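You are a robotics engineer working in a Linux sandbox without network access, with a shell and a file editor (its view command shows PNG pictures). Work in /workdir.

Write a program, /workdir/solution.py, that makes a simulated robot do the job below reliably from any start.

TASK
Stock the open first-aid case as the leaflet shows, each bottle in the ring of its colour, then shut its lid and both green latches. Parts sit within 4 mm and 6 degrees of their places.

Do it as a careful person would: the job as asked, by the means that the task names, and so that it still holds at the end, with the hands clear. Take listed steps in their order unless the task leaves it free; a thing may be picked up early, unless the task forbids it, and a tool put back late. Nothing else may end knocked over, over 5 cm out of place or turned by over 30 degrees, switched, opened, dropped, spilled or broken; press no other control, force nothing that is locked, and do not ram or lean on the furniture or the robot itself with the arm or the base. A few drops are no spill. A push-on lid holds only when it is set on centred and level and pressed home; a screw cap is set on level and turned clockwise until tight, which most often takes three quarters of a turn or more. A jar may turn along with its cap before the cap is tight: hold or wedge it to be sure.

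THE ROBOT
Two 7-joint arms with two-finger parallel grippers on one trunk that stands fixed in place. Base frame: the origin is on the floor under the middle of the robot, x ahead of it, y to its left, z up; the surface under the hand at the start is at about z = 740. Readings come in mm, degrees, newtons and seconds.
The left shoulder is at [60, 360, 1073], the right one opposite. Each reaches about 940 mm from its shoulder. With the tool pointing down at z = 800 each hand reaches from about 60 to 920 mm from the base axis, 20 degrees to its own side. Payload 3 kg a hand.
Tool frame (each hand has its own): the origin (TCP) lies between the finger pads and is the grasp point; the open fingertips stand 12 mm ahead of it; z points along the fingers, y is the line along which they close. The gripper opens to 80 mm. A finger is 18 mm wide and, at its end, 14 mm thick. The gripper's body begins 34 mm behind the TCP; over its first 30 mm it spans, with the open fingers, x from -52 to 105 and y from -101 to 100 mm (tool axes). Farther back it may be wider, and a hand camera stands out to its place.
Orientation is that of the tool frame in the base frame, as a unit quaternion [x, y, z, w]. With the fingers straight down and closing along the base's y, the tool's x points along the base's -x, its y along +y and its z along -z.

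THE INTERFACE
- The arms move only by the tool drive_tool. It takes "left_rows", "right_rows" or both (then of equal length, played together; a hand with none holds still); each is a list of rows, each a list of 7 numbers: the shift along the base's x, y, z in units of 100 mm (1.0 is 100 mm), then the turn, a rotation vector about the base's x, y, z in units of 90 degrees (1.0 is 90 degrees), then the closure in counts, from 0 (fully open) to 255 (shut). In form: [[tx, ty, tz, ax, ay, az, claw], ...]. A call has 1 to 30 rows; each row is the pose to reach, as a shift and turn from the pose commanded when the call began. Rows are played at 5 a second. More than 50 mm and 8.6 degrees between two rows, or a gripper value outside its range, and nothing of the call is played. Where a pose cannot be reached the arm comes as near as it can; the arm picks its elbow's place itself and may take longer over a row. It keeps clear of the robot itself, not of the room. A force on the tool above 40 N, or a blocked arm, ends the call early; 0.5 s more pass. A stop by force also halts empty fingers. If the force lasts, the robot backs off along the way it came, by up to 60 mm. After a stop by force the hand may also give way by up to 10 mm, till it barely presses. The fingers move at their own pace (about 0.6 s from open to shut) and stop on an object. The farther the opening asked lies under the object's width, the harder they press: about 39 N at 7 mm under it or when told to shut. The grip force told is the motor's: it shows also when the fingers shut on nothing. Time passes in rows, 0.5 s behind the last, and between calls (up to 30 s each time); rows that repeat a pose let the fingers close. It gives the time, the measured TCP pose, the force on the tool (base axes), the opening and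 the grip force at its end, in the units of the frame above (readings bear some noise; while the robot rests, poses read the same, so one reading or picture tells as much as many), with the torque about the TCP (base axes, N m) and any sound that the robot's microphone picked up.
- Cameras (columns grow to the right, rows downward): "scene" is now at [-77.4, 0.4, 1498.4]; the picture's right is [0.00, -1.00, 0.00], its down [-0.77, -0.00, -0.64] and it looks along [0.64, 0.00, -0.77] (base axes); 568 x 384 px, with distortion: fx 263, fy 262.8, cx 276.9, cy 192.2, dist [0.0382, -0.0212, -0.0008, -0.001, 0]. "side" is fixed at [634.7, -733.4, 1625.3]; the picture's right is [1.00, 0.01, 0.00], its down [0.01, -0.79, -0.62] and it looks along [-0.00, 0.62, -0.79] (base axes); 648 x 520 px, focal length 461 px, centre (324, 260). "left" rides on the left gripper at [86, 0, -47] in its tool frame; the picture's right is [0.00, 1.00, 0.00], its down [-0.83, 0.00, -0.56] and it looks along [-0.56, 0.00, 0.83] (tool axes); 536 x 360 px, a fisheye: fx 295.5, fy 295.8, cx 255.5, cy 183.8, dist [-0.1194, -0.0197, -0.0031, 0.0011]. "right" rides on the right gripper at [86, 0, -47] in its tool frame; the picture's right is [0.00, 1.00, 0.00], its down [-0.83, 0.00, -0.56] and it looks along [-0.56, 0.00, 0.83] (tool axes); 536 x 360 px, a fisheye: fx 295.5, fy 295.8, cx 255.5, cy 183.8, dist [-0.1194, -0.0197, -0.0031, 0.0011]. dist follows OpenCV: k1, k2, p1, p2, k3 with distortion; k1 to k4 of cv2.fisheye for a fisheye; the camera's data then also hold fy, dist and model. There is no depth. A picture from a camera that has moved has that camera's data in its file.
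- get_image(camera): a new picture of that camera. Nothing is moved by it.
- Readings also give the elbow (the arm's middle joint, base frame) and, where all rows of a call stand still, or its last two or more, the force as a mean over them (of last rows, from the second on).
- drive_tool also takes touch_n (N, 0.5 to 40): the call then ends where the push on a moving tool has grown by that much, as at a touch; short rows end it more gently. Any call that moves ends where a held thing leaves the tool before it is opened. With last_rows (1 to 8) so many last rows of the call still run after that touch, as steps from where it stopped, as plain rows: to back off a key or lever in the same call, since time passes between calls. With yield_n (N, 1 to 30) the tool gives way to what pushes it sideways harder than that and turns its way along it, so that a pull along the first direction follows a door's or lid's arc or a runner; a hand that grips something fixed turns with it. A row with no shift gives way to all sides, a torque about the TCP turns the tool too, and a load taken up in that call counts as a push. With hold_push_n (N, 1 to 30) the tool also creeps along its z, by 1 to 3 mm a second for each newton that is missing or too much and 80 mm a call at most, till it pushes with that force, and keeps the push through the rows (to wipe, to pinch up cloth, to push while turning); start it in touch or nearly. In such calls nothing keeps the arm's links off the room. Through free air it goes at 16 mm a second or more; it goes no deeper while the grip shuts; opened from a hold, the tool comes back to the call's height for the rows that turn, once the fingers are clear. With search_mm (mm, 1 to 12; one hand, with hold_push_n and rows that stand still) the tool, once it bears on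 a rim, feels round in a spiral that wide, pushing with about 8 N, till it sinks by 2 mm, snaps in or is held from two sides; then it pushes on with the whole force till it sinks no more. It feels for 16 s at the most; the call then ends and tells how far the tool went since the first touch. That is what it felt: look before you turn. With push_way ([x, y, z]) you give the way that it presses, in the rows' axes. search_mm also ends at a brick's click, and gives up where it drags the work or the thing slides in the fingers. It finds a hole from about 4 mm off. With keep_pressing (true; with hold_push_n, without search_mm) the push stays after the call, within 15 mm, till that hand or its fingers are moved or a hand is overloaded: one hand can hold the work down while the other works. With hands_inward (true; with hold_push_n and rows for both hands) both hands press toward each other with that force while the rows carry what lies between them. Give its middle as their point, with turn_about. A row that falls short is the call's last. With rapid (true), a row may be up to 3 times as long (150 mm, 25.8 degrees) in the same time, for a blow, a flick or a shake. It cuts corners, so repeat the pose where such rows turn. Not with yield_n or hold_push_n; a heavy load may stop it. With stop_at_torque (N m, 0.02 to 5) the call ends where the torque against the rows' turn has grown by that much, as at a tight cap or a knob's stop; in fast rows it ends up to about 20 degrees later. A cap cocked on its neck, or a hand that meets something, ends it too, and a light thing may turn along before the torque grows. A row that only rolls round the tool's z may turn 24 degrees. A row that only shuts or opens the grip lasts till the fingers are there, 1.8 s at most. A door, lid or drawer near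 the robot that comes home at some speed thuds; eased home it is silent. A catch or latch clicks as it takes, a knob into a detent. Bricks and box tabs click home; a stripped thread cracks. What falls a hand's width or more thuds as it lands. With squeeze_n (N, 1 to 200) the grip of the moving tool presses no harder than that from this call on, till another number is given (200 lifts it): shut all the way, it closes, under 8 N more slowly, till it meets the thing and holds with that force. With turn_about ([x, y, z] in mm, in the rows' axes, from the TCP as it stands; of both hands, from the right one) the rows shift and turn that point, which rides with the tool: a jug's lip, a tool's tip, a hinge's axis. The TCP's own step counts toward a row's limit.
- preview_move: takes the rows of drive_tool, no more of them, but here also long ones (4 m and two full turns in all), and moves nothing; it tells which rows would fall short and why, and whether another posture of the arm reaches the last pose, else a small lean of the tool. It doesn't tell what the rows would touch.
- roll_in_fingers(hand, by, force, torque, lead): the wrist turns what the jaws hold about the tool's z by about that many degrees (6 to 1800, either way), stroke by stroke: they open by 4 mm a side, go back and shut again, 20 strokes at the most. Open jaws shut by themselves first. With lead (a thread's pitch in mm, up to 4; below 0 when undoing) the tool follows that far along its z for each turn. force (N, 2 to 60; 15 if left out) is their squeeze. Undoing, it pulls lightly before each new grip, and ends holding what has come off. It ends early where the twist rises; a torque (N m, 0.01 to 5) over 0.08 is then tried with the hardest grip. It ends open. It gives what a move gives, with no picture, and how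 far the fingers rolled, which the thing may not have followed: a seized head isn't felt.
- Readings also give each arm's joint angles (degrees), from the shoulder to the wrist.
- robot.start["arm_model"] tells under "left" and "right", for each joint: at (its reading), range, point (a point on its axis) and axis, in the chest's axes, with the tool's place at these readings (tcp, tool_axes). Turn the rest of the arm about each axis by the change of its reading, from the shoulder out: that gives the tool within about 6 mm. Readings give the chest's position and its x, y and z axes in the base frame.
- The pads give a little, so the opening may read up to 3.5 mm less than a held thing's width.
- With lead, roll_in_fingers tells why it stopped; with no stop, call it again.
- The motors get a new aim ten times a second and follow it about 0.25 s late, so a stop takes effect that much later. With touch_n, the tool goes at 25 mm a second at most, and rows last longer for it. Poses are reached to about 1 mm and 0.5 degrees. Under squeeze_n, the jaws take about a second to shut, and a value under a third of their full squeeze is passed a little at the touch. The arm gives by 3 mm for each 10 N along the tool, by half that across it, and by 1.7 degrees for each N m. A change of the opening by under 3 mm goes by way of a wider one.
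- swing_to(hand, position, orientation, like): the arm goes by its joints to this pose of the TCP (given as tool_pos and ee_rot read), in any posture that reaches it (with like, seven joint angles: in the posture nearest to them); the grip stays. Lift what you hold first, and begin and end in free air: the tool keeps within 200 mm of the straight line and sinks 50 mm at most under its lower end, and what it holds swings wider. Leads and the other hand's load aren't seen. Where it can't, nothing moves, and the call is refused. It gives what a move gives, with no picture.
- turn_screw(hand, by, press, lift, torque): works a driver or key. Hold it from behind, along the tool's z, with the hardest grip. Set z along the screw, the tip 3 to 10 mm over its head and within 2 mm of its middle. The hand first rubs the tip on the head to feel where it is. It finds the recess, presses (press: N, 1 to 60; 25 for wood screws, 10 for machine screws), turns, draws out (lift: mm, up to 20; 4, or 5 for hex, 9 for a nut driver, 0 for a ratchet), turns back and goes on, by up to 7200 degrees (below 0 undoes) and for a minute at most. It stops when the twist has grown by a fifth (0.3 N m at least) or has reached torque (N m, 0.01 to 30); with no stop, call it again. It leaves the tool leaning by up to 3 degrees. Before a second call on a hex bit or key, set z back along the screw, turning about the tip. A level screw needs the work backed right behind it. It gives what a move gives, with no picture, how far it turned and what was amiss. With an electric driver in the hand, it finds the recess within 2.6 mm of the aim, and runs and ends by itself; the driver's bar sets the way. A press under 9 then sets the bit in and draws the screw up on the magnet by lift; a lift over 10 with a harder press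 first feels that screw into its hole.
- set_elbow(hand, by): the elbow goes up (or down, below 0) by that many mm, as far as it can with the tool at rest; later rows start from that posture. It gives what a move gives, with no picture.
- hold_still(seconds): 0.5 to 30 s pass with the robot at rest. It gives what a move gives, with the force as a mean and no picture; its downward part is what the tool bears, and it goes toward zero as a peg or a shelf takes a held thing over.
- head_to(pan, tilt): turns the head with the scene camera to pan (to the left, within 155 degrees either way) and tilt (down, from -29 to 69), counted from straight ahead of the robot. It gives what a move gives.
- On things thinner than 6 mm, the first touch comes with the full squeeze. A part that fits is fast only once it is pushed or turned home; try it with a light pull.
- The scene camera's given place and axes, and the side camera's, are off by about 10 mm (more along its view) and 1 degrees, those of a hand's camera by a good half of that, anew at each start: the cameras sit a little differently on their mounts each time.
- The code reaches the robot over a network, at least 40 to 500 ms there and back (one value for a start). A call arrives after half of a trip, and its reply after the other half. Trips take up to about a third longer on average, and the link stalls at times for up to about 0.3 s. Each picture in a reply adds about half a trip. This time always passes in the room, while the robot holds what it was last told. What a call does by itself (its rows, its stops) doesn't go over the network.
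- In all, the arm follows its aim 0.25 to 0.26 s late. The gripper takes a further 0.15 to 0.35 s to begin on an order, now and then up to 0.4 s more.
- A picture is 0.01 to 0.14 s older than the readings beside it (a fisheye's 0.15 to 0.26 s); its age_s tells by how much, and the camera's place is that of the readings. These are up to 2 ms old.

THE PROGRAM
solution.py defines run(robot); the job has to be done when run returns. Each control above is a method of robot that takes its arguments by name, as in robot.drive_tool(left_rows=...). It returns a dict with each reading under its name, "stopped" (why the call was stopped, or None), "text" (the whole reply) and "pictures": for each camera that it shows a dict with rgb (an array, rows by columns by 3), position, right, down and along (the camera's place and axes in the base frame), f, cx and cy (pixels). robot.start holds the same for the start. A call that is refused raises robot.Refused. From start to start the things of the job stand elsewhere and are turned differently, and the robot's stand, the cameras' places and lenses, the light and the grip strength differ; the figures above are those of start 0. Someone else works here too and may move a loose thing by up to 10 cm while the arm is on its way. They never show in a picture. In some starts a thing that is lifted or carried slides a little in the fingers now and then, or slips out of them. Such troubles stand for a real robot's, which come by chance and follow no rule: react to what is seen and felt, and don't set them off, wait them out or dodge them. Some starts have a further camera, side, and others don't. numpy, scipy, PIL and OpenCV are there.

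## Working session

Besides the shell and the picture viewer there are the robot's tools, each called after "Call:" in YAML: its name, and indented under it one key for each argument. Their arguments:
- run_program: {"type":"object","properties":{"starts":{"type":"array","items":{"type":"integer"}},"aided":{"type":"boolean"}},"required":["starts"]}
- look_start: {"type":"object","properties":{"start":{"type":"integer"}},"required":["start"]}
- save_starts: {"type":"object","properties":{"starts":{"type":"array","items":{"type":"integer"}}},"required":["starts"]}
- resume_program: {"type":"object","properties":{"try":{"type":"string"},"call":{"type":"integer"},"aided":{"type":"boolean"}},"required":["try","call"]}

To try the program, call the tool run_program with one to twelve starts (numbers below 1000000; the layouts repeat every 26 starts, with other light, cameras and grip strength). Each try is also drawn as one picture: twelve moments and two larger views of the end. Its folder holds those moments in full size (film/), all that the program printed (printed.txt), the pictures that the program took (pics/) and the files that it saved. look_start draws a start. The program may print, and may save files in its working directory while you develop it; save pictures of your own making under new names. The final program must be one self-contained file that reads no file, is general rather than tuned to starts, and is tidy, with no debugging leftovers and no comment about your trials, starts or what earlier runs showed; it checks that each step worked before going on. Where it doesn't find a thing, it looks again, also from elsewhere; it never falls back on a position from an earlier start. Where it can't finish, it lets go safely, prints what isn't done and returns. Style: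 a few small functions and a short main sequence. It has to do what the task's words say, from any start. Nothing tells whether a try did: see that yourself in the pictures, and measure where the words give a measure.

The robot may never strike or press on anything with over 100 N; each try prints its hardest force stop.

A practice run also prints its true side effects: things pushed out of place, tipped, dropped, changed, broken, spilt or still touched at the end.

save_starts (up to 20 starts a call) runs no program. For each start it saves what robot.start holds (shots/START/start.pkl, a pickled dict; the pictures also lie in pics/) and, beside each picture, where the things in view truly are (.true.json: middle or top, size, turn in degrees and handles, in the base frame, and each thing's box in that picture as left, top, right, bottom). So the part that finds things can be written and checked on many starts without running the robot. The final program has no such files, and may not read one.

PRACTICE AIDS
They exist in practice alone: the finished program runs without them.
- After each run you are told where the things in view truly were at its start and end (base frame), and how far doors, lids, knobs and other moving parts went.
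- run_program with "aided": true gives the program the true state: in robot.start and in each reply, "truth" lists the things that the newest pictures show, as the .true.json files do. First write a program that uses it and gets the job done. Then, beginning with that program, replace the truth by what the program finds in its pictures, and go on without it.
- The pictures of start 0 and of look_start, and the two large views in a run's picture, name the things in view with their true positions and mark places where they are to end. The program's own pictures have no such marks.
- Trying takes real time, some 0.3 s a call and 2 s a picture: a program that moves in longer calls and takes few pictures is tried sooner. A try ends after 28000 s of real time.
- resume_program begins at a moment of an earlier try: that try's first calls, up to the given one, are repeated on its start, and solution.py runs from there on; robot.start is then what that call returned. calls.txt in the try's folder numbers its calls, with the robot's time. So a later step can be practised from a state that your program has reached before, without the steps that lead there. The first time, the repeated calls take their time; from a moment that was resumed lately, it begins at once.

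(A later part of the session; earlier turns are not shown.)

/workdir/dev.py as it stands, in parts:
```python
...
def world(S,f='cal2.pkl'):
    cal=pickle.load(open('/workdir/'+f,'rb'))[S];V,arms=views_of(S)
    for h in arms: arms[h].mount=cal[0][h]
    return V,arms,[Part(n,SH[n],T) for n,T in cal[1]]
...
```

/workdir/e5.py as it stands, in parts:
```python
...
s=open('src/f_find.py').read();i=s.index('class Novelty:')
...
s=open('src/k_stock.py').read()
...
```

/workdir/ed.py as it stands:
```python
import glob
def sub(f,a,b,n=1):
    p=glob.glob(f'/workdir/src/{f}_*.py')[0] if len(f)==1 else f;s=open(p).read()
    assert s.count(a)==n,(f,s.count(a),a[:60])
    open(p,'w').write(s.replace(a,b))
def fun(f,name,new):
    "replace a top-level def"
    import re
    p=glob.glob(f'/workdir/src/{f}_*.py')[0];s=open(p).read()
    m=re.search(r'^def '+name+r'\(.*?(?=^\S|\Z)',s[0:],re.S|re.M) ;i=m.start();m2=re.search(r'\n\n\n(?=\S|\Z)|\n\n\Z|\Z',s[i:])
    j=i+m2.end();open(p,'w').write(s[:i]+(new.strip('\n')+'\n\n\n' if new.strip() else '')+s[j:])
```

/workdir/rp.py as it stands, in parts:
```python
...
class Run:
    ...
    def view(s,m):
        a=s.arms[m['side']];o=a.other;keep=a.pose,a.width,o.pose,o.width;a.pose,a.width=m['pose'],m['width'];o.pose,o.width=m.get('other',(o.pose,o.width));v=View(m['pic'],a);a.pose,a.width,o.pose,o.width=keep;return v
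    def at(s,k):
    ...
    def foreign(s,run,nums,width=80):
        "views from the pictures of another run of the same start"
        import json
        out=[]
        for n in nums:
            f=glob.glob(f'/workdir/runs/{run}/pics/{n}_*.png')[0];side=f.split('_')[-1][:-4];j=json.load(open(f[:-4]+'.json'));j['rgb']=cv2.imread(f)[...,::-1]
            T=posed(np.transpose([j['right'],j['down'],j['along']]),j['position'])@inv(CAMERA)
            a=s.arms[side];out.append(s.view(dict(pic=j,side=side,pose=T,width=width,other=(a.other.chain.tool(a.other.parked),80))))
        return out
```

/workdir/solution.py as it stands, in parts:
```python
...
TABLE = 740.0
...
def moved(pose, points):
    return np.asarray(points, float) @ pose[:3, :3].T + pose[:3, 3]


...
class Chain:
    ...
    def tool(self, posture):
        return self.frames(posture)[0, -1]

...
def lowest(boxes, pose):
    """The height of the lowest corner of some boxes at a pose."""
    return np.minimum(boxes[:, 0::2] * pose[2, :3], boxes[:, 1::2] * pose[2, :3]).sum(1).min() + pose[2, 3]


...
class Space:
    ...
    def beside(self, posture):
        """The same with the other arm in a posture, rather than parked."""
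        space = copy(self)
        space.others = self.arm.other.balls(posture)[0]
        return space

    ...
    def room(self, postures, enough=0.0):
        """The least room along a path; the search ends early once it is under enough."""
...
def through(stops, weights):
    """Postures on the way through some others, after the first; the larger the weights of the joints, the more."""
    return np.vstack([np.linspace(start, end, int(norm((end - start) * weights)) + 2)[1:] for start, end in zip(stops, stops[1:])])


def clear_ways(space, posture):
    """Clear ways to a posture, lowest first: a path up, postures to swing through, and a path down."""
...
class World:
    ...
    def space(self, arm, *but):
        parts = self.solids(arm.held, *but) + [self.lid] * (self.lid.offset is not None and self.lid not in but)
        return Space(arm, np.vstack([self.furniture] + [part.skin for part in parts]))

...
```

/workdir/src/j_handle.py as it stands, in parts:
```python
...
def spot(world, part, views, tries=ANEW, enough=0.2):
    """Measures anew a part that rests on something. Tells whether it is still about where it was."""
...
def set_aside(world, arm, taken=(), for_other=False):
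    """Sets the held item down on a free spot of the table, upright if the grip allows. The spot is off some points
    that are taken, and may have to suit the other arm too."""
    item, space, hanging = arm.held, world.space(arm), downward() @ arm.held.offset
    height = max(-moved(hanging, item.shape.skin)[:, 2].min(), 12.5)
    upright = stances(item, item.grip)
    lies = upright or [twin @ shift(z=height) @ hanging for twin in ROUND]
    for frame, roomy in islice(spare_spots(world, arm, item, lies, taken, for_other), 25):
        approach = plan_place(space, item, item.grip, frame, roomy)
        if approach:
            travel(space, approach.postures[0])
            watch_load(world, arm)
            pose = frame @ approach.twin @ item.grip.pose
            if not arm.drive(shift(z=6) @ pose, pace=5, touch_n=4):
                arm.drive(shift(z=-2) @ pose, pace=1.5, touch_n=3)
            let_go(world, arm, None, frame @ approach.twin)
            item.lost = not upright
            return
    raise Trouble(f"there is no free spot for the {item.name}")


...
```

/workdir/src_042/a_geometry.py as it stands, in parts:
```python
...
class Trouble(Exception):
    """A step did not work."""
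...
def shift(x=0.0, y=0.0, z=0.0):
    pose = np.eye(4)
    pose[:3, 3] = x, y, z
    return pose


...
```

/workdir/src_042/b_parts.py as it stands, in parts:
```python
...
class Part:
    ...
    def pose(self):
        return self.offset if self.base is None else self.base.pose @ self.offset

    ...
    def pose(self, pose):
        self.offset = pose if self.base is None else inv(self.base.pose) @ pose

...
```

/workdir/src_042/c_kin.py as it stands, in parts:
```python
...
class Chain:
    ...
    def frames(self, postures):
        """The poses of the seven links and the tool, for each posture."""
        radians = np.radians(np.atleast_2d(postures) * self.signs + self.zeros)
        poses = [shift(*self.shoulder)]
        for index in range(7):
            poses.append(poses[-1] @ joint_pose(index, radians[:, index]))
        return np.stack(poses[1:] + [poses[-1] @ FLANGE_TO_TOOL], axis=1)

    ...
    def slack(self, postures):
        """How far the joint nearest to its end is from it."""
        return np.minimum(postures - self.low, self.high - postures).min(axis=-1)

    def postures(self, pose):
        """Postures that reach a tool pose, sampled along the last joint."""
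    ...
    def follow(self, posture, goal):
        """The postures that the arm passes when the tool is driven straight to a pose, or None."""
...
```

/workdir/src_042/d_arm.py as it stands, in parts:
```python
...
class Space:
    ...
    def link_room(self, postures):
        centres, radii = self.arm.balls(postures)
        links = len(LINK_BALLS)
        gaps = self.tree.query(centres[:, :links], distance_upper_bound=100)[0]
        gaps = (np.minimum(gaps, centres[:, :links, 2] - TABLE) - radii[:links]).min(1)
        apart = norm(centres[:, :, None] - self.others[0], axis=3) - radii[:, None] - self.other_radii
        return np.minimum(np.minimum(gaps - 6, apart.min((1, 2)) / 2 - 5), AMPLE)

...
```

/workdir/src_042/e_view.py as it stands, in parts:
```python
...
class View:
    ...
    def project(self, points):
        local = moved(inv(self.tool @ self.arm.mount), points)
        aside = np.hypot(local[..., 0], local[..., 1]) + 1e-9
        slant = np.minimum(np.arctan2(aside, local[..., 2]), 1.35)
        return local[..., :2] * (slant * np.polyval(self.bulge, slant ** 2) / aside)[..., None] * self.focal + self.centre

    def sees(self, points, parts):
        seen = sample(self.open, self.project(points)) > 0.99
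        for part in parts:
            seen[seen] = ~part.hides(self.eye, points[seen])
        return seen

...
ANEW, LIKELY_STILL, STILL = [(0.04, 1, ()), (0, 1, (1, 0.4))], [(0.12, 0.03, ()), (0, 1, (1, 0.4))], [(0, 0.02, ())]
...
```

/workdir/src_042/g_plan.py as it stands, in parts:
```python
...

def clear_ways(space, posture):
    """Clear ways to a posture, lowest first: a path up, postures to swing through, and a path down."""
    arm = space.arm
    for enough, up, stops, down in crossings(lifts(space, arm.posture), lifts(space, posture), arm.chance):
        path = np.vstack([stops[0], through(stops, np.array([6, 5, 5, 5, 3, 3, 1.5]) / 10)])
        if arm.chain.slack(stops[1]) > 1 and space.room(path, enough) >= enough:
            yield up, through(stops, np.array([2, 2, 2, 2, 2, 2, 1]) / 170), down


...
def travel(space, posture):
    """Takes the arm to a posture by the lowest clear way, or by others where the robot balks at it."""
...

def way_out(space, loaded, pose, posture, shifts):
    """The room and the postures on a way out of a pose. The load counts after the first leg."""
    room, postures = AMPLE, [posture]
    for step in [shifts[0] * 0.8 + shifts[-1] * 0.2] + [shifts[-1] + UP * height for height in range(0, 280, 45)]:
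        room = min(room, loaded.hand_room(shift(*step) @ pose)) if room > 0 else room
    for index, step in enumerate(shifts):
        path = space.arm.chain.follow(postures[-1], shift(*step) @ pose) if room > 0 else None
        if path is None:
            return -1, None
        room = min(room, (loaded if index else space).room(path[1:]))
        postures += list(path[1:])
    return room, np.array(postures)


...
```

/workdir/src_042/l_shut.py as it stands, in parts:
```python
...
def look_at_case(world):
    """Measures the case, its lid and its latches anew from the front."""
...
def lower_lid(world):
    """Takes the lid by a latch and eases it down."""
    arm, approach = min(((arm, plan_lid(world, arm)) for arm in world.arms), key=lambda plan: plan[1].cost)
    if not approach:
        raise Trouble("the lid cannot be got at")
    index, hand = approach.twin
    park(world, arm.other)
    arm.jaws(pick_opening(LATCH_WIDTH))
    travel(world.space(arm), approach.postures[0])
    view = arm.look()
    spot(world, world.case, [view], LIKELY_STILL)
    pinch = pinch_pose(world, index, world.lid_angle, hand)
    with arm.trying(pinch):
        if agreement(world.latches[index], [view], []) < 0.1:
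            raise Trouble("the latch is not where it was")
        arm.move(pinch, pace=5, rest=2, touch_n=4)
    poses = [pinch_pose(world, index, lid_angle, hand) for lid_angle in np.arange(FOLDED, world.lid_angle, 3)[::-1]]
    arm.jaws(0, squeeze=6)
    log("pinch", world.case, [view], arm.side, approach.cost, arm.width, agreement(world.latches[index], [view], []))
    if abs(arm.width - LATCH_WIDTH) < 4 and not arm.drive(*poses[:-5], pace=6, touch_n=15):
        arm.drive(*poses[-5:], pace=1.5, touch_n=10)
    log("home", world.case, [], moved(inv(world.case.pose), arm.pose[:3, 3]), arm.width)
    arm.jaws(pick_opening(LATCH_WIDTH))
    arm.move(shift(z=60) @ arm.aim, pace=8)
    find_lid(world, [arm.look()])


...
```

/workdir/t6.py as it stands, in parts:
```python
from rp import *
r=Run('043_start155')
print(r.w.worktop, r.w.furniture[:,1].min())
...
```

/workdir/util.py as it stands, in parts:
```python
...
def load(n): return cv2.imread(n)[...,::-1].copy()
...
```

```bash
cd /workdir && cat > t7.py <<'E'
from rp import *
import json
r=Run('043_start155');r.at(200)
j=json.load(open(glob.glob(r.dir+'/pics/000_scene.json')[0]));print({k:v for k,v in j.items()})
im=cv2.imread(r.dir+'/film/00_0s.png');h,w=im.shape[:2];print(h,w)
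def back(u,v,z):
    u=int(w*.5)+u/480*(int(w*.95)-int(w*.5));v=int(h*.25)+v/320*(int(h*.68)-int(h*.25));s=568/w
    d=np.array(j['along'])+np.array(j['right'])*(u*s-j['cx'])/j['f']+np.array(j['down'])*(v*s-j['cy'])/j['f'];p=np.array(j['position']);return p+d*(z-p[2])/d[2]
P=back(244,179,765);print('purple',P,'after',back(1708-1440,820-640,765),'red',back(191,183,765))
ims=[]
for m in r.d['views']:
    if 1180<m['t']<1560:
        v=r.view(m);px=v.project(P[None])[0];ok=v.sees(P[None],[])[0]
        if m['side']=='right': print(round(m['t']),m['side'],m['pose'][:3,3].round(),m['pose'][:3,2].round(2),ok)
        if ok:
            im=cv2.copyMakeBorder(np.clip(v.rgb*1.5,0,255).astype(np.uint8),60,60,60,60,0)[int(px[1]):,int(px[0]):][:120,:120];im=cv2.resize(im,(240,240),interpolation=cv2.INTER_CUBIC);cv2.putText(im,f"{m['t']:.0f}{m['side'][0]}",(2,14),0,.5,(255,255,0),1);ims.append(im)
while len(ims)%6: ims.append(ims[0]*0)
cv2.imwrite('v1.png',np.vstack([np.hstack(ims[i:i+6]) for i in range(0,len(ims),6)])[...,::-1])
E
python t7.py; awk '$2>1255 && $2<1506 {printf "%s:%s(%.1f) ", $1, substr($4,1,5), $2-p} {p=$2}' runs/043_start155/calls.txt
```

```text
{'position': [-77.7, -10.7, 1498.9], 'right': [-0.1238, -0.9923, 0.0], 'down': [-0.7573, 0.0945, -0.6462], 'along': [0.6413, -0.08, -0.7631], 'f': 230.3, 'cx': 276.9, 'cy': 192.2, 'fy': 230.2, 'dist': [0.0382, -0.0212, -0.0008, -0.001, 0], 'model': 'radial', 'age_s': 0.054}
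400 640
purple [ 568.23 -708.97  765.  ] after [ 558.35 -764.08  765.  ] red [ 572.51 -578.63  765.  ]
1186 right [ 702. -109.  885.] [ 0.01 -0.34 -0.94] False
1196 right [ 708. -109.  911.] [ 0.01 -0.34 -0.94] False
1202 right [ 450.  -80. 1020.] [ 0.  0. -1.] False
1230 right [ 714. -106.  884.] [ 0.02 -0.34 -0.94] False
1236 right [ 713. -106.  825.] [ 0.02 -0.34 -0.94] False
1248 right [ 714. -107.  821.] [ 0.02 -0.34 -0.94] False
1254 right [ 713. -106.  851.] [ 0.02 -0.34 -0.94] False
1257 right [ 714. -106.  896.] [ 0.02 -0.34 -0.94] False
1294 right [ 569. -464.  810.] [-0.06  0.5  -0.87] False
1302 right [ 572. -335.  786.] [-0.06  0.5  -0.87] False
1310 right [ 572. -335.  759.] [-0.05  0.5  -0.87] False
1343 right [ 750. -106.  896.] [ 0.03 -0.5  -0.87] False
1351 right [ 751. -106.  841.] [ 0.03 -0.51 -0.86] False
1362 right [ 751. -106.  837.] [ 0.03 -0.51 -0.86] False
1368 right [ 751. -106.  867.] [ 0.03 -0.51 -0.86] False
1371 right [ 752. -107.  912.] [ 0.03 -0.51 -0.86] True
1396 right [ 360. -193.  835.] [ 0.04  0.17 -0.99] False
1401 right [ 363. -193.  787.] [ 0.04  0.17 -0.99] False
1406 right [ 363. -194.  837.] [ 0.04  0.17 -0.99] False
1418 right [374. -89. 986.] [-0.   -0.01 -1.  ] True
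1423 right [ 309. -168. 1001.] [-0.16  0.08 -0.98] False
1427 right [ 358. -201. 1009.] [-0.27 -0.26 -0.92] False
1433 right [ 399. -242. 1002.] [ 0.1  -0.15 -0.98] False
1472 right [ 321. -435.  835.] [ 0.  0. -1.] False
1477 right [ 323. -435.  788.] [ 0.  0. -1.] False
1484 right [ 323. -434.  761.] [ 0.  0. -1.] False
1510 right [ 649. -183.  894.] [ 0. -0. -1.] True
1514 right [ 649. -181.  861.] [ 0. -0. -1.] True
1530 right [ 649. -181.  835.] [ 0. -0. -1.] True
1536 right [ 649. -182.  865.] [ 0. -0. -1.] False
1539 right [ 648. -181.  910.] [ 0. -0. -1.] False
637:drive(1.8) 638:hold_(1.3) 639:get_i(0.3) 640:drive(11.8) 641:drive(6.1) 642:swing(3.0) 643:swing(3.9) 644:swing(3.0) 645:swing(4.0) 646:drive(2.5) 647:drive(1.2) 648:hold_(1.3) 649:get_i(0.3) 650:drive(6.6) 651:hold_(1.3) 652:get_i(0.3) 653:drive(3.7) 654:drive(2.0) 655:hold_(1.3) 656:get_i(0.3) 657:drive(2.6) 658:drive(3.6) 659:drive(8.5) 660:swing(2.7) 661:swing(2.5) 662:swing(3.3) 663:swing(2.6) 664:swing(2.9) 665:drive(3.3) 666:hold_(1.3) 667:get_i(0.3) 668:drive(5.9) 669:hold_(1.4) 670:get_i(0.3) 671:drive(2.0) 672:hold_(1.3) 673:hold_(1.3) 674:hold_(1.3) 675:drive(2.0) 676:drive(1.2) 677:hold_(1.3) 678:get_i(0.3) 679:drive(2.3) 680:drive(2.4) 681:hold_(1.3) 682:get_i(0.3) 683:drive(1.9) 684:hold_(1.3) 685:get_i(0.4) 686:drive(11.4) 687:swing(3.2) 688:swing(2.0) 689:swing(2.1) 690:swing(2.1) 691:drive(1.2) 692:drive(1.2) 693:hold_(1.3) 694:get_i(0.2) 695:drive(3.3) 696:hold_(1.4) 697:get_i(0.3) 698:drive(3.2) 699:hold_(1.4) 700:get_i(0.2) 701:drive(2.2) 702:swing(2.2) 703:swing(2.2) 704:swing(2.0) 705:swing(2.0) 706:hold_(1.3) 707:get_i(0.4) 708:swing(3.1) 709:hold_(1.3) 710:get_i(0.4) 711:swing(2.4) 712:hold_(1.3) 713:get_i(0.3) 714:swing(2.4) 715:swing(2.2) 716:hold_(1.3) 717:get_i(0.3) 718:drive(19.8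) 719:drive(3.1) 720:swing(1.7) 721:drive(2.7) 722:swing(2.9) 723:swing(3.4) 724:swing(2.6) 725:drive(1.2) 726:hold_(1.3) 727:get_i(0.3) 728:drive(3.2) 729:hold_(1.3) 730:get_i(0.4) 731:drive(3.3) 732:drive(2.0) 733:hold_(1.4) 734:get_i(0.3) 735:drive(2.5) 736:drive(1.9) 737:swing(7.6) 738:drive(5.6) 739:swing(3.2) 
```

View /workdir/v1.png

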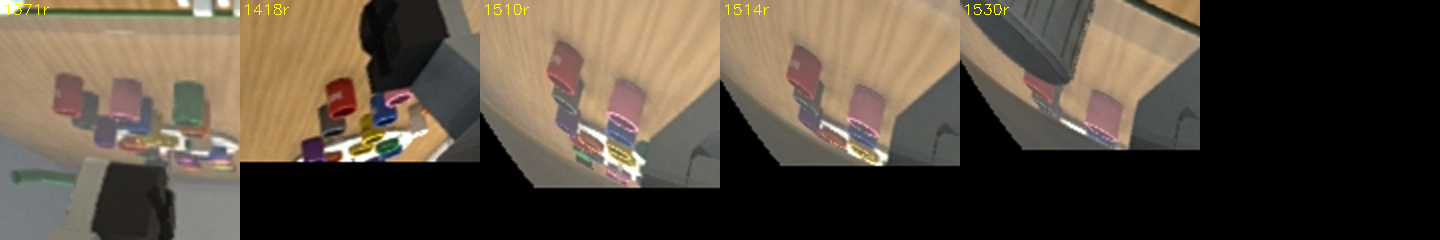

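```bash
cd /workdir && cat > t8.py <<'E'
from rp import *
r=Run('043_start155');a=r.arms['right'];P=np.array([568,-709,775.])
F=r.w.furniture;s=F[(norm((F-P)[:,:2],axis=1)<40)];print('furn near purple',len(s),s[:,2].max(initial=0),s[:,1].min(initial=0),s[:,1].max(initial=-999))
for n,Q in (('grey',[570,-644]),('red',[572,-579])): s=F[(norm(F[:,:2]-Q,axis=1)<30)];print(n,len(s),s[:,2].max(initial=0))
def show(tag,sp,goal):
    for up,stops,down in islice(clear_ways(sp,goal),1):
        path=np.vstack([up[-1],through([up[-1],*stops],np.array([6,5,5,5,3,3,1.5])/60)])
        print(tag,'up',a.chain.tool(up[-1])[:3,3].round(),'stops',len(stops),'down',a.chain.tool(down[-1])[:3,3].round())
        for q in path:
            T=a.chain.tool(q);print('   ',T[:3,3].round(),'cam',moved(T,(100,0,-60)).round(),'low',round(lowest(sp.body,T)-TABLE),round(lowest(sp.fingers,T)-TABLE),'room',round(sp.room(q[None])))
q0=r.rec[207]['arms'][1][0];q1=r.rec[209]['arms'][1][0];q2=r.rec[212]['arms'][1][0]
w,it,V=r.at(208);a.width=44;sp=w.space(a).beside(a.other.posture);show('to pick',sp,q1)
w,it,V=r.at(212);a.posture=q1;a.pose=a.chain.tool(q1);sp=w.space(a).beside(a.other.posture);show('to place',sp,q2)
E
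python t8.py; sed -n '/^def table_grid/,/^class Hunt/p' solution.py; sed -n '/^def table_sights/,/^$/p;/^def map_worktop/,/^$/p' solution.py
```

```text
furn near purple 51 786.0 -720.0 -680.0
grey 36 786.0
red 0 0.0
to pick up [ 714. -106. 1157.] stops 4 down [ 569. -463. 1160.]
    [ 714. -106. 1157.] cam [ 706.    8. 1179.] low 426 402 room 25
    [ 739. -191. 1149.] cam [ 745.  -77. 1175.] low 422 394 room 25
    [ 753. -277. 1143.] cam [ 772. -165. 1172.] low 418 387 room 25
    [ 757. -362. 1137.] cam [ 787. -254. 1169.] low 416 381 room 25
    [ 749. -445. 1131.] cam [ 791. -343. 1167.] low 412 375 room 25
    [ 732. -526. 1127.] cam [ 784. -429. 1166.] low 407 370 room 25
    [ 706. -602. 1124.] cam [ 768. -512. 1165.] low 404 367 room 25
    [ 672. -672. 1121.] cam [ 742. -590. 1166.] low 401 364 room 25
    [ 631. -738. 1120.] cam [ 708. -664. 1167.] low 400 363 room 25
    [ 583. -796. 1119.] cam [ 666. -731. 1169.] low 399 362 room 25
    [ 530. -849. 1120.] cam [ 618. -792. 1172.] low 400 363 room 25
    [ 473. -894. 1121.] cam [ 565. -846. 1175.] low 402 365 room 25
    [ 412. -931. 1123.] cam [ 507. -892. 1179.] low 405 367 room 25
    [ 349. -962. 1126.] cam [ 446. -931. 1184.] low 410 371 room 25
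    [ 284. -985. 1130.] cam [ 382. -962. 1189.] low 415 375 room 25
    [ 330. -957. 1086.] cam [ 412. -908. 1152.] low 362 328 room 25
    [ 374. -922. 1049.] cam [ 430. -855. 1125.] low 320 289 room 25
    [ 415. -882. 1020.] cam [ 439. -808. 1107.] low 294 262 room 25
    [ 452. -837. 1001.] cam [ 441. -769. 1095.] low 280 246 room 25
    [ 487. -789.  991.] cam [ 441. -739. 1086.] low 257 231 room 25
    [ 516. -739.  991.] cam [ 443. -717. 1080.] low 241 226 room 25
    [ 541. -688. 1001.] cam [ 452. -700. 1075.] low 239 232 room 25
    [ 560. -639. 1020.] cam [ 468. -685. 1075.] low 254 250 room 25
    [ 573. -591. 1047.] cam [ 493. -668. 1080.] low 280 277 room 25
    [ 579. -545. 1080.] cam [ 523. -646. 1095.] low 321 312 room 25
    [ 577. -502. 1118.] cam [ 554. -617. 1122.] low 366 356 room 25
    [ 569. -463. 1160.] cam [ 582. -579. 1162.] low 407 405 room 25
to place up [ 569. -463. 1160.] stops 4 down [ 750. -105. 1076.]
    [ 569. -463. 1160.] cam [ 582. -579. 1162.] low 407 405 room 25
    [ 595. -441. 1156.] cam [ 604. -557. 1156.] low 400 400 room 25
    [ 620. -416. 1153.] cam [ 623. -532. 1151.] low 395 395 room 25
    [ 643. -388. 1151.] cam [ 641. -505. 1148.] low 392 392 room 25
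    [ 663. -358. 1150.] cam [ 657. -474. 1148.] low 392 390 room 25
    [ 681. -325. 1151.] cam [ 670. -441. 1151.] low 394 390 room 25
    [ 697. -290. 1154.] cam [ 681. -406. 1157.] low 400 392 room 25
    [ 709. -253. 1160.] cam [ 689. -367. 1165.] low 408 398 room 25
    [ 717. -213. 1169.] cam [ 693. -327. 1177.] low 419 407 room 25
    [ 722. -171. 1182.] cam [ 693. -284. 1192.] low 432 419 room 25
    [ 721. -127. 1198.] cam [ 689. -239. 1210.] low 449 436 room 25
    [ 715.  -82. 1218.] cam [ 680. -192. 1231.] low 470 456 room 25
    [ 704.  -35. 1242.] cam [ 665. -145. 1254.] low 495 480 room 25
    [ 685.   11. 1269.] cam [ 643.  -97. 1280.] low 524 508 room 25
    [ 660.   57. 1300.] cam [ 615.  -51. 1309.] low 552 539 room 25
    [ 683.   42. 1250.] cam [ 620.  -53. 1274.] low 502 487 room 25
    [ 702.   25. 1203.] cam [ 624.  -52. 1243.] low 457 441 room 25
    [ 716.    7. 1160.] cam [ 629.  -48. 1214.] low 422 400 room 25
    [ 728.  -12. 1123.] cam [ 635.  -42. 1188.] low 392 364 room 25
    [ 736.  -32. 1092.] cam [ 644.  -34. 1163.] low 371 336 room 25
    [ 743.  -51. 1068.] cam [ 654.  -26. 1139.] low 359 315 room 25
    [ 748.  -69. 1051.] cam [ 666.  -18. 1118.] low 333 296 room 25
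    [ 751.  -85. 1042.] cam [ 681.  -11. 1099.] low 317 285 room 25
    [ 753.  -97. 1040.] cam [ 696.   -5. 1084.] low 309 282 room 25
    [ 754. -105. 1046.] cam [ 713.   -0. 1075.] low 313 287 room 25
    [ 753. -108. 1058.] cam [ 729.    5. 1073.] low 317 300 room 25
    [ 750. -105. 1076.] cam [ 743.   11. 1078.] low 324 321 room 25
def table_grid(area, height=0.0, cell=CELL):
    x, y = np.meshgrid(*[np.arange(low, high, cell) for low, high in np.transpose(area)], indexing="ij")
    return np.dstack([x, y, np.full(x.shape, TABLE + height)])


def usual_colour(views, points, others):
    points = points.reshape(-1, 3)
    return np.median(np.vstack([sample(view.rgb, view.project(points[view.sees(points, others)])) for view in views]), axis=0)


def likeness(view, rgb, shaded=False):
    """How much pixels look like each of the named colours, from 0 to 1. In the shade, brightness tells nothing."""
    logs = np.log(rgb / view.arm.white + 0.04, dtype=np.float32)
    traits = (logs[..., 0] - logs[..., 1], logs[..., 2] - logs[..., 1], logs.max(-1))[:2 if shaded else 3]
    odds = np.stack([(1 + sum(((trait - hue[index]) / hue[index + 3]) ** 2 for index, trait in enumerate(traits)) / 4) ** -4
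                     for hue in HUES.values()], axis=-1)
    return odds / (odds.sum(-1, keepdims=True) + 0.002)


def agreement(part, views, others):
    """How well the pictures show the part's colours where they would be in sight, from 0 to 1."""
    shape, stride = part.shape, len(part.shape.skin) // 1500 + 1
    points, normals = moved(part.pose, shape.skin[::stride]), shape.normals[::stride] @ part.pose[:3, :3].T
    expected = shape.colours[::stride, None] == np.array(list(HUES))
    alike, areas = np.zeros(len(HUES)), np.full(len(HUES), 1e-9)
    for view in views:
        facing = (unit(view.eye - points) * normals).sum(1) - 0.2
        seen = facing > 0
        seen[seen] = view.sees(points[seen], [part, *others])
        shown = likeness(view, sample(view.rgb, view.project(points[seen])), norm(view.eye - part.middle) < 250)
        alike += facing[seen] @ (expected[seen] * shown)
        areas += facing[seen] @ expected[seen]
    return np.exp(np.average(np.log(alike / areas + 0.01), weights=np.sqrt(areas)))


class ColourMap:
    """For each spot over an area of the table, how much the pictures agree that it has a colour."""

    def __init__(self, views, area, screens=()):
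        self.views, self.area, self.layers = views, area, {}
        self.stacks = [(likeness(view, view.rgb) * 255).astype(np.uint8) for view in views]
        self.trusts = [view.open.copy() for view in views]
        for (view, trust), part in product(zip(views, self.trusts), screens):
            hull = cv2.convexHull(view.project(moved(part.pose, part.shape.rims[:, :3])).astype(np.int32))
            trust *= cv2.fillConvexPoly(np.ones_like(trust), hull, 0.03)

    def layer(self, colour, level):
        if level not in self.layers:
            spots, total, whole = table_grid(self.area, level * LAYER), 0, 0.001
            for view, stack, trust in zip(self.views, self.stacks, self.trusts):
                pixels = view.project(spots)
                weight = sample(trust, pixels) * (400 / norm(spots - view.eye, axis=2).astype(np.float32)) ** 4
                total, whole = total + sample(stack, pixels) * weight[..., None], whole + weight
            self.layers[level] = dict(zip(HUES, np.moveaxis(total, 2, 0).copy() / whole / 255))
        return self.layers[level][colour]

    def share(self, colour, points):
        """For each spot, how much of a colour the points meet when they are shifted there."""
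        cells = np.round(points / (CELL, CELL, LAYER)).astype(int)
        (rows, columns), rim = self.layer(colour, cells[0, 2]).shape, abs(cells[:, :2]).max()
        total = np.zeros((rows + 2 * rim, columns + 2 * rim), np.float32)
        for row, column, level in cells:
            total[rim - row:, rim - column:][:rows, :columns] += self.layer(colour, level)
        return total[rim:, rim:][:rows, :columns] / len(cells)

    def guesses(self, shape, lie, yaws, allowed, count):
        """The likeliest poses of a shape that lies on the table in a given way: its colours
        should be where it is, and not round it."""
        points, chance = moved(lie, shape.skin), np.random.default_rng(0)
        upper = (shape.normals @ lie[2, :3] > -0.3) & (points[:, 2] > 1) & (shape.colours != "plain")
        colours, areas = np.unique(shape.colours[upper], return_counts=True)
        low, high = points[upper].min(0), points[upper].max(0)
        around = outline(*((high - low)[:2] / 2 + 12), 12, 12)[0] + (low + high)[:2] / 2
        spots = table_grid(self.area)
        scores = np.tile(allowed(spots).astype(np.float32), (len(yaws), 1, 1))
        for colour, weight in zip(colours, areas ** 0.5 / (areas ** 0.5).sum()):
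            inside = chance.choice(points[upper & (shape.colours == colour)], 80)
            outside = np.c_[around, np.full(len(around), np.percentile(inside[:, 2], 70))]
            for score, yaw in zip(scores, yaws):
                contrast = self.share(colour, moved(turn(z=yaw), inside)) - 0.7 * self.share(colour, moved(turn(z=yaw), outside))
                score *= np.maximum(contrast, 0.01) ** weight
        poses = []
        for _ in range(count):
            index, row, column = np.unravel_index(scores.argmax(), scores.shape)
            poses.append(shift(*spots[row, column]) @ turn(z=yaws[index]) @ lie)
            alike = abs((yaws - yaws[index] + 180) % 360 - 180) < 50
            scores[np.multiply.outer(alike, norm(spots - spots[row, column], axis=2) < 15 + (high - low)[:2].min() / 3)] = 0
        return poses


def nearest_views(views, point, others, count=4):
    """The pictures that show a point best."""
    return sorted(views, key=lambda view: norm(view.eye - point) + 1000 * (not view.sees(point[None], [])[0])
                  + 400 * (not view.sees(point[None], others)[0]))[:count]


def hue_numbers(shape):
    return (shape.colours[:, None] == np.array([*HUES, "plain"])).argmax(1)


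def cells_of(view, points):
    """The rows and columns of the pixels that show some points."""
    pixels = np.round(view.project(points)).astype(int)[..., ::-1]
    return tuple(np.moveaxis(pixels.clip(0, np.subtract(view.open.shape, 1)), -1, 0))


def novelty(view, parts):
    """For each pixel, how far away the known parts are, and how much better each colour explains it than they do."""
    nearest = np.full(view.open.shape, 16e4, np.float32)
    for part in parts:
        np.minimum.at(nearest, cells_of(view, part.skin), norm(part.skin - view.eye, axis=1).round() * 16 + hue_numbers(part.shape))
    depths, known = np.divmod(cv2.erode(nearest, np.ones((4, 4))).astype(int), 16)
    shown = np.dstack([likeness(view, view.rgb), np.full(known.shape, 0.3)])
    gains = (shown - np.take_along_axis(shown, known[..., None], 2) - 0.15) * view.open[..., None]
    gains[..., -1] = 0
    return depths, gains


class Hunt:
def table_sights(arm, aside=0):
    return [((x, y * arm.mirror, TABLE), (yaw + aside) * arm.mirror, dip, 420 / np.sin(np.radians(dip)))
            for x, y, yaw, dip in TABLE_LOOKS]

def map_worktop(world, colours):
    wood = table_grid(WORKTOP)[blobs(colours.layer("wood", 0) > 0.25, 40) > 0, :2]
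    world.worktop = np.array([wood.min(0), wood.max(0)])
```

```bash
cd /workdir && cat > t9.py <<'E'
from rp import *
r=Run('043_start155');a=r.arms['right'];P=np.array([568,-709,775.])
q0=r.rec[207]['arms'][1][0];q1=r.rec[209]['arms'][1][0];q2=r.rec[212]['arms'][1][0]
def show(tag,sp,goal):
  for seed in range(3):
    a.chance=np.random.default_rng(seed)
    for up,stops,down in islice(clear_ways(sp,goal),12):
        path=np.vstack([up[-1],through([up[-1],*stops],np.array([6,5,5,5,3,3,1.5])/20)]);T=a.chain.frames(path)[:,-1]
        i=norm(T[:,:3,3]-P,axis=1).argmin();print(tag,'up',round(T[0,2,3]),'n',len(stops),'down',round(T[-1,2,3]),'closest',T[i,:3,3].round(),'lowest',round(T[:,2,3].min()))
w,it,V=r.at(208);a.width=44;sp=w.space(a).beside(a.other.posture);show('pick',sp,q1)
w,it,V=r.at(212);a.posture=q1;a.pose=a.chain.tool(q1);sp=w.space(a).beside(a.other.posture);show('place',sp,q2)
E
cat > t10.py <<'E'
from rp import *
for d in sorted(glob.glob('runs/043_*')+glob.glob('runs/041_*')):
    r=Run(d.split('/')[1])
    for k,x in enumerate(r.rec):
        if x['tag'] in('grip','down'):
            x['views']=[];w,it,V=r.at(k);a=min(w.arms,key=lambda a:a.pose[2,3]);room=w.space(a).link_room(a.posture[None])[0]
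            if room<3: print(d[5:],x['line'][:50],round(room),flush=True)
E
(timeout 100 python t10.py > o1.txt 2>&1 &) ; timeout 100 python t9.py; sleep 5; cat o1.txt; grep -c "not where it was" runs/04[13]_*/log.txt runs/03[68]_*/log.txt | grep -v ":[01]$"
```

```text
pick up 1157 n 4 down 1160 closest [ 525. -722.  993.] lowest 990
pick up 1157 n 4 down 1160 closest [ 593. -497. 1175.] lowest 1066
pick up 1077 n 4 down 990 closest [ 494. -690.  852.] lowest 805
pick up 1157 n 4 down 1070 closest [ 569. -463. 1070.] lowest 1060
pick up 1077 n 4 down 1160 closest [ 509. -729.  901.] lowest 877
pick up 1077 n 4 down 990 closest [ 672. -504.  869.] lowest 869
pick up 1157 n 4 down 1160 closest [ 569. -463. 1160.] lowest 1041
pick up 1157 n 5 down 1160 closest [ 501. -762. 1025.] lowest 923
pick up 1157 n 5 down 1160 closest [ 569. -463. 1160.] lowest 905
pick up 1157 n 4 down 920 closest [ 618. -530.  943.] lowest 920
pick up 1247 n 4 down 1160 closest [ 603. -653. 1006.] lowest 1003
pick up 1247 n 4 down 990 closest [ 675. -509.  924.] lowest 924
pick up 1247 n 5 down 1070 closest [ 551. -710.  917.] lowest 917
pick up 1247 n 4 down 1070 closest [ 494. -690.  886.] lowest 880
pick up 1247 n 4 down 1160 closest [ 569. -463. 1160.] lowest 956
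pick up 1157 n 4 down 920 closest [ 479. -668.  813.] lowest 800
pick up 1157 n 4 down 1160 closest [ 549. -752.  888.] lowest 878
pick up 1247 n 5 down 920 closest [ 625. -545.  948.] lowest 920
pick up 1247 n 4 down 860 closest [ 641. -491.  834.] lowest 832
pick up 1077 n 5 down 1160 closest [ 569. -463. 1160.] lowest 916
pick up 1247 n 5 down 1070 closest [ 569. -463. 1070.] lowest 934
pick up 1247 n 4 down 1160 closest [ 518. -643. 1033.] lowest 1031
pick up 1247 n 5 down 810 closest [ 569. -463.  810.] lowest 810
pick up 1247 n 5 down 920 closest [ 486. -658.  837.] lowest 827
pick up 1157 n 4 down 1160 closest [ 433. -666.  918.] lowest 844
pick up 1157 n 4 down 1070 closest [ 569. -463. 1070.] lowest 973
pick up 1157 n 4 down 920 closest [ 613. -487.  927.] lowest 920
pick up 1247 n 4 down 1070 closest [ 569. -463. 1070.] lowest 1070
pick up 1157 n 4 down 990 closest [ 587. -646.  894.] lowest 881
pick up 1247 n 4 down 1160 closest [ 621. -473. 1157.] lowest 1100
place up 1160 n 4 down 1076 closest [ 569. -463. 1160.] lowest 1040
place up 1160 n 5 down 1246 closest [ 569. -463. 1160.] lowest 977
place up 990 n 5 down 1246 closest [ 587. -566.  988.] lowest 969
place up 1070 n 5 down 1246 closest [ 569. -463. 1070.] lowest 872
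place up 1160 n 5 down 1246 closest [ 480. -710.  895.] lowest 840
place up 1070 n 4 down 1076 closest [ 550. -757.  916.] lowest 902
place up 1160 n 5 down 1076 closest [ 538. -780.  922.] lowest 886
place up 1070 n 4 down 1246 closest [ 540. -729.  902.] lowest 888
043_start154 132s #4 grip low divider 2.40 [0.2 0.1 -0.1 3.4 -0 0
runs/041_start124/log.txt:14
runs/041_start134/log.txt:2
runs/038_start111/log.txt:2
```

```bash
cd /workdir && cat > solution.py <<'E'
def run(robot):
    s=robot.start
    print(s['time_s'],s['right_tool_pos'],s['right_ee_rot'],s['right_joint angles'],s.get('stopped'))
    robot.get_image(camera='scene');robot.get_image(camera='right')
E
```

```text
(no output)
```

Call:
resume_program:
  try: "043_start155"
  call: 644

```text
start 155: the program ran to its end; ended at 1285 s after 2 calls; force stops 0; side effects: none; picture: runs/044_start155/film.png
truly, at the start (base frame, mm): first-aid case middle [632.0, -63.0, 780.0], turned -179.0 degrees; low divider middle [729.0, 186.0, 767.0], turned -91.0 degrees; tall divider middle [779.0, 184.0, 780.0], turned -91.0 degrees; chest syrup carton middle [481.0, 358.0, 760.0], turned -87.0 degrees; blue wipes pack middle [697.0, 422.0, 754.0], turned 24.0 degrees; spirit bottle middle [767.0, -419.0, 798.0], turned 78.0 degrees; lotion bottle middle [846.0, -470.0, 789.0], turned 56.0 degrees; saline bottle middle [657.0, -463.0, 788.0], turned 113.0 degrees; iodine bottle middle [592.0, -479.0, 784.0], turned -51.0 degrees; bottle carrier middle [880.0, -176.0, 784.0], turned 3.0 degrees; sleeved gauze bandage middle [497.0, -320.0, 754.0], turned 168.0 degrees; sleeved gauze bandage middle [569.0, -314.0, 754.0], turned -173.0 degrees; pink strapping roll middle [364.0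, -193.0, 752.0], turned 172.0 degrees; pink strapping roll middle [345.0, -322.0, 752.0], turned -26.0 degrees; blue strapping roll middle [676.0, -296.0, 752.0], turned 59.0 degrees; blue strapping roll middle [323.0, -435.0, 752.0], turned 164.0 degrees
truly, at the end (base frame, mm): first-aid case middle [647.0, -134.0, 780.0], turned -177.0 degrees; low divider middle [699.0, -129.0, 765.0], turned 93.0 degrees; tall divider middle [613.0, -134.0, 778.0], turned -87.0 degrees; chest syrup carton middle [742.0, -128.0, 764.0], turned -176.0 degrees; blue wipes pack middle [657.0, -132.0, 758.0], turned -177.0 degrees; spirit bottle middle [585.0, -188.0, 806.0], turned -68.0 degrees; lotion bottle middle [537.0, -87.0, 797.0], turned 104.0 degrees; saline bottle middle [536.0, -165.0, 796.0], turned 12.0 degrees; iodine bottle middle [587.0, -110.0, 792.0], turned -33.0 degrees; bottle carrier middle [562.0, -138.0, 788.0], turned -177.0 degrees; sleeved gauze bandage middle [717.0, -127.0, 806.0], turned -177.0 degrees; sleeved gauze bandage middle [569.0, -314.0, 754.0], turned -173.0 degrees; pink strapping roll middle [364.0, -193.0, 752.0], turned 172.0 degrees; pink strapping roll middle [345.0, -322.0, 752.0], turned -26.0 degrees; blue strapping roll middle [676.0, -296.0, 752.0], turned 59.0 degrees; blue strapping roll middle [323.0, -435.0, 752.0], turned 164.0 degrees
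1284.1 [170.4, -866.8, 778.3] [0.243, 0.895, 0.276, -0.253] [-89.1, 48.2, 17.1, 93.3, -19.5, 85.4, -32.4] None
```

```bash
cd /workdir && cat o1.txt; cp -r src src_043; grep -n "lid.lost\|travel(" src/*.py; python - <<'E'
from ed import *
sub('g','''def clear_ways(space, posture):''','''def keeps_high(chain, path):
    """Whether the tool stays well over the table on a path, except near its ends."""
    places = chain.frames(path)[:, -1, :3, 3]
    slopes = [end[2] - 25 + norm((places - end)[:, :2], axis=1) / 3 for end in places[[0, -1]]]
    return (places[:, 2] > np.minimum(np.minimum(*slopes), TABLE + 170)).all()


def clear_ways(space, posture):''')
sub('g',"if arm.chain.slack(stops[1]) > 1 and space.room(path, enough) >= enough:","if arm.chain.slack(stops[1]) > 1 and keeps_high(arm.chain, path) and space.room(path, enough) >= enough:")
sub('g','''def way_out(space, loaded, pose, posture, shifts):''','''def line_up(space, approach):
    """Takes the arm to the start of an approach. The robot may pick a posture of its own, so the end is checked anew."""
    arm = space.arm
    travel(space, approach.postures[0])
    path = arm.chain.follow(arm.posture, arm.chain.tool(approach.postures[-1]))
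    if path is not None and space.link_room(path[-1])[0] < -8:
        arm.shunned.append(approach.postures[-1])
        raise Trouble("the arm has no room in the posture that it took")


def way_out(space, loaded, pose, posture, shifts):''')
sub('j',"    travel(world.space(arm), approach.postures[0])\n","    line_up(world.space(arm), approach)\n",2)
sub('j',"            travel(space, approach.postures[0])\n","            line_up(space, approach)\n")
sub('l',"    spot(world, world.case, [view], LIKELY_STILL)\n","    spot(world, world.case, [view], STILL)\n")
E
sed -n '/^def look_at_case/,/^$/p' src/l_shut.py; sed -n '/^def take_step/,/^$/p' src/m_main.py; sed -n '/^def find_lid/,/^$/p' src/h_world.py; sed -n '/^def plan_place/,/^def plan_fetch/p' src/g_plan.py
```

```text
043_start154 132s #4 grip low divider 2.40 [0.2 0.1 -0.1 3.4 -0 0
src/g_plan.py:73:def travel(space, posture):
src/g_plan.py:99:                return travel(space, posture)
src/h_world.py:100:        travel(world.space(arm), arm.parked)
src/j_handle.py:95:    travel(world.space(arm), approach.postures[0])
src/j_handle.py:307:    travel(world.space(arm), approach.postures[0])
src/j_handle.py:346:            travel(space, approach.postures[0])
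src/j_handle.py:393:    travel(world.space(giver), postures[0])
src/j_handle.py:395:    travel(world.space(taker), postures[1])
src/l_shut.py:50:    travel(world.space(arm), approach.postures[0])
src/l_shut.py:99:    travel(world.space(arm), approach.postures[0])
def look_at_case(world):
    """Measures the case, its lid and its latches anew from the front."""
    middle = np.mean([part.middle for part in (world.case, *world.latches)], axis=0)
    views = [view for arm in world.arms for view in looks_at(world, arm, [
        (middle, yaw_of(world.case.pose) + 90 + 40 * arm.mirror, 58, 380)])]
    world.case.lost = not spot(world, world.case, views, enough=0.1)
    if world.case.lost:
        raise Trouble("the case is not where it was")
    log("lid", world.case, views, find_lid(world, views), world.lid_angle, np.array(world.latch_angles))
    find_lid(world, views)

def take_step(world):
    """Does the next thing: stocking in the leaflet's order, then the lid, then the latches."""
    waiting = next(filter(None, ([item for item in step if not item.seated] for step in world.steps)), None)
    if world.case.lost:
        seek_case(world)
    elif waiting:
        advance(world, waiting)
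        upcoming = next((item for item in world.items if not item.seated), None)
        if upcoming not in waiting and upcoming in (world.tray, None):
            review(world)
        if upcoming is None:
            look_at_case(world)
    else:
        if world.lid_angle <= 2:
            shut_latch(world, min(world.open_latches(), key=lambda index: world.pressed[index]))
        elif can_shut(world) or not make_way(world, lambda: can_shut(world)):
            lower_lid(world)
        look_at_case(world)

def find_lid(world, views):
    """Reads the angles of the lid and its latches off their green, and tells how much of it there was."""
    lids, flaps = np.arange(0, 125.0), np.arange(0, 125.0, 3)
    flap = np.array(list(product((-18, 0, 18), [0], spread(-38, -2, 6))))
    flap = np.array([[moved(shift(80 * side) @ LATCH_PIVOT @ turn(x=-by), flap) for by in flaps] for side in SIDES])
    poses = [world.case.pose @ HINGE @ turn(x=-by) for by in lids]
    rims = greenness(views, np.array([moved(pose, LID_RIM.rims[::3, :3]) for pose in poses]))
    latches = greenness(views, np.array([moved(pose, flap) for pose in poses]))
    scores = 2 * rims + latches.max(2).mean(1)
    world.set_lid(lids[scores.argmax()], [np.median(flaps[(row >= row.max() * 0.97) & (abs(flaps - flaps[row.argmax()]) < 25)])
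                                          if row.max() > 0.25 else min(last, 65)
                                          for row, last in zip(latches[scores.argmax()], world.latch_angles)])
    return scores.max()

def plan_place(space, item, grip, frame, berths, bound=HOPELESS):
    """The approach for letting an item go over any of some berths in a frame."""
    def exits(pose):
        return [(0, [UP * max(TABLE + 125 - moved(pose, loaded.load)[:, 2].min(), 60)])]

    loaded, options = space.with_hand(grip.width, load_points(item, grip)), []
    for berth in berths:
        pose = frame @ berth @ grip.pose
        release = within_reach(space.arm, pose) and release_height(space, item, grip.width, pose)
        if release:
            options.append((release[1], shift(z=release[0]) @ pose, berth))
    return best_approach(space.with_hand(grip.width + RELEASE), loaded, options, exits, bound)


def plan_fetch(space, item, grips, takes, direct, bound):
```

```bash
cd /workdir && grep -h -B1 " pinch " runs/04[13]_*/log.txt runs/03[68]_*/log.txt | grep spot | cut -d' ' -f5- | tr '\n' ';'; echo; python - <<'E'
from ed import *
sub('l',"    world.case.lost = not spot(world, world.case, views, enough=0.1)\n","    world.case.lost, world.lid.lost = not spot(world, world.case, views, enough=0.1), False\n")
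sub('m',"""        if upcoming is None:
            look_at_case(world)
    else:
""","""    elif world.lid.lost:
        look_at_case(world)
    else:
        world.lid.lost = True
""")
E
cat > t11.py <<'E'
from rp import *
import dev
kh=dev.keeps_high;n=0;bad=0;T=[0,0];det=[0,0]
t00=time.time()
for name in sys.argv[1:]:
    r=Run(name);last={}
    for k,x in enumerate(r.rec):
        if x['tag'] not in('spot','load','insp','grip','pinch','latch') or time.time()-t00>130: continue
        for i in (0,1):
            q=x['arms'][i][0]
            if i in last and norm(r.w.arms[i].chain.tool(q)[:2,3]-r.w.arms[i].chain.tool(last[i])[:2,3])>140:
                x['views']=[];w,it,V=r.at(k);a=w.arms[i];a.posture=last[i]
                if a.held:
                    p=a.chain.follow(a.posture,shift(z=75)@a.chain.tool(a.posture));a.posture=a.posture if p is None else p[-1]
                a.pose=a.chain.tool(a.posture);sp=w.space(a).beside(a.other.posture);res=[]
                for j,f in enumerate((lambda *a:True,kh)):
                    dev.keeps_high=f;t=time.time();a.chance=np.random.default_rng(0);s0=a.chance.bit_generator.state['state']['state'];way=next(clear_ways(sp,q),None);T[j]+=time.time()-t
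                    d=a.chance.bit_generator.state['state']['state']!=s0;det[j]+=d;res.append(way is not None)
                n+=1
                if res[0]!=res[1]: print(name,x['line'][:40],i,res,flush=True)
            last[i]=q
print(n,T,det)
E
(python t11.py 043_start155 043_start151 043_start157 043_start146 > o1.txt 2>&1 &); python t11.py 043_start153 043_start171 043_start148 043_start158; sleep 8; cat o1.txt
```

```text
0.36 [-0.1 -0.1 0.0 0.0 -0.0 0.1];0.58 [-0.0 0.0 -0.0 0.0 0.0 -0.1];0.55 [-0.1 -0.2 0.0 0.0 -0.0 -0.0];0.58 [0.0 -0.2 0.0 0.0 -0.0 -0.1];0.50 [-0.3 0.3 -0.0 -0.0 0.0 0.0];0.54 [-0.4 0.1 -0.0 -0.0 0.0 -0.0];0.43 [-0.0 -0.0 0.0 -0.0 -0.0 -0.0];0.40 [0.1 0.1 0.0 -0.0 -0.0 0.0];0.47 [0.0 0.1 -0.0 -0.0 -0.0 -0.1];0.58 [-0.1 0.3 -0.0 -0.0 -0.0 -0.0];0.56 [-0.1 -0.0 0.0 0.0 -0.0 -0.1];0.61 [0.0 -0.2 0.0 -0.0 -0.0 -0.1];0.54 [-0.0 -0.0 -0.0 0.0 0.0 -0.0];0.53 [0.1 -0.1 0.0 0.0 0.0 -0.1];0.51 [-0.4 -0.0 0.0 -0.0 0.0 -0.1];0.59 [0.1 0.1 0.0 0.0 0.0 -0.2];0.53 [0.1 -0.2 0.0 -0.0 0.0 -0.1];0.53 [-0.1 -0.1 0.0 0.0 0.0 -0.0];0.10 [10.0 -10.0 0.0 -0.0 0.0 -0.0];0.42 [-0.1 0.1 0.0 -0.0 0.0 -0.1];0.35 [0.1 -0.0 0.0 0.0 0.0 -0.0];0.42 [0.2 0.2 0.0 -0.0 -0.0 -0.0];0.45 [0.3 0.1 0.0 -0.0 -0.0 0.1];0.55 [0.1 0.1 0.0 0.0 0.0 -0.1];0.60 [0.0 0.1 -0.0 -0.0 0.0 -0.0];0.38 [-0.1 0.0 0.0 -0.0 0.0 -0.0];0.60 [-0.2 0.3 0.0 -0.0 0.0 -0.1];0.48 [-0.2 0.2 -0.0 0.0 -0.0 -0.1];0.44 [0.2 0.1 -0.0 -0.0 0.0 -0.1];0.54 [0.2 -0.0 -0.0 -0.0 0.0 0.0];0.45 [0.1 0.2 -0.0 -0.0 0.0 0.1];0.55 [-0.1 0.2 -0.0 0.0 -0.0 -0.0];0.52 [-0.0 -0.0 0.0 -0.0 -0.0 -0.0];0.59 [-0.2 -0.1 -0.0 0.0 -0.0 -0.1];0.31 [-0.1 -0.1 0.0 0.0 -0.0 0.0];0.49 [0.1 0.1 -0.0 -0.0 0.0 0.1];0.55 [0.2 -0.2 -0.0 0.0 0.0 0.1];0.50 [-0.1 -0.2 -0.0 0.0 0.0 -0.0];0.54 [0.1 0.1 -0.0 -0.0 0.0 -0.1];0.55 [-0.2 0.3 0.0 0.0 0.0 0.0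];0.46 [-0.2 -0.1 0.0 0.0 -0.0 -0.1];0.51 [0.0 -0.1 -0.0 -0.0 0.0 -0.1];0.49 [0.1 0.3 0.0 -0.0 0.0 0.1];0.43 [-0.1 0.0 0.0 0.0 -0.0 -0.1];0.55 [-0.1 -0.0 0.0 -0.0 -0.0 -0.1];0.44 [-0.1 0.3 -0.0 -0.0 -0.0 0.1];
156 [65.80063509941101, 60.93335151672363] [12, 13]
130 [72.38744878768921, 54.593796253204346] [22, 24]
```

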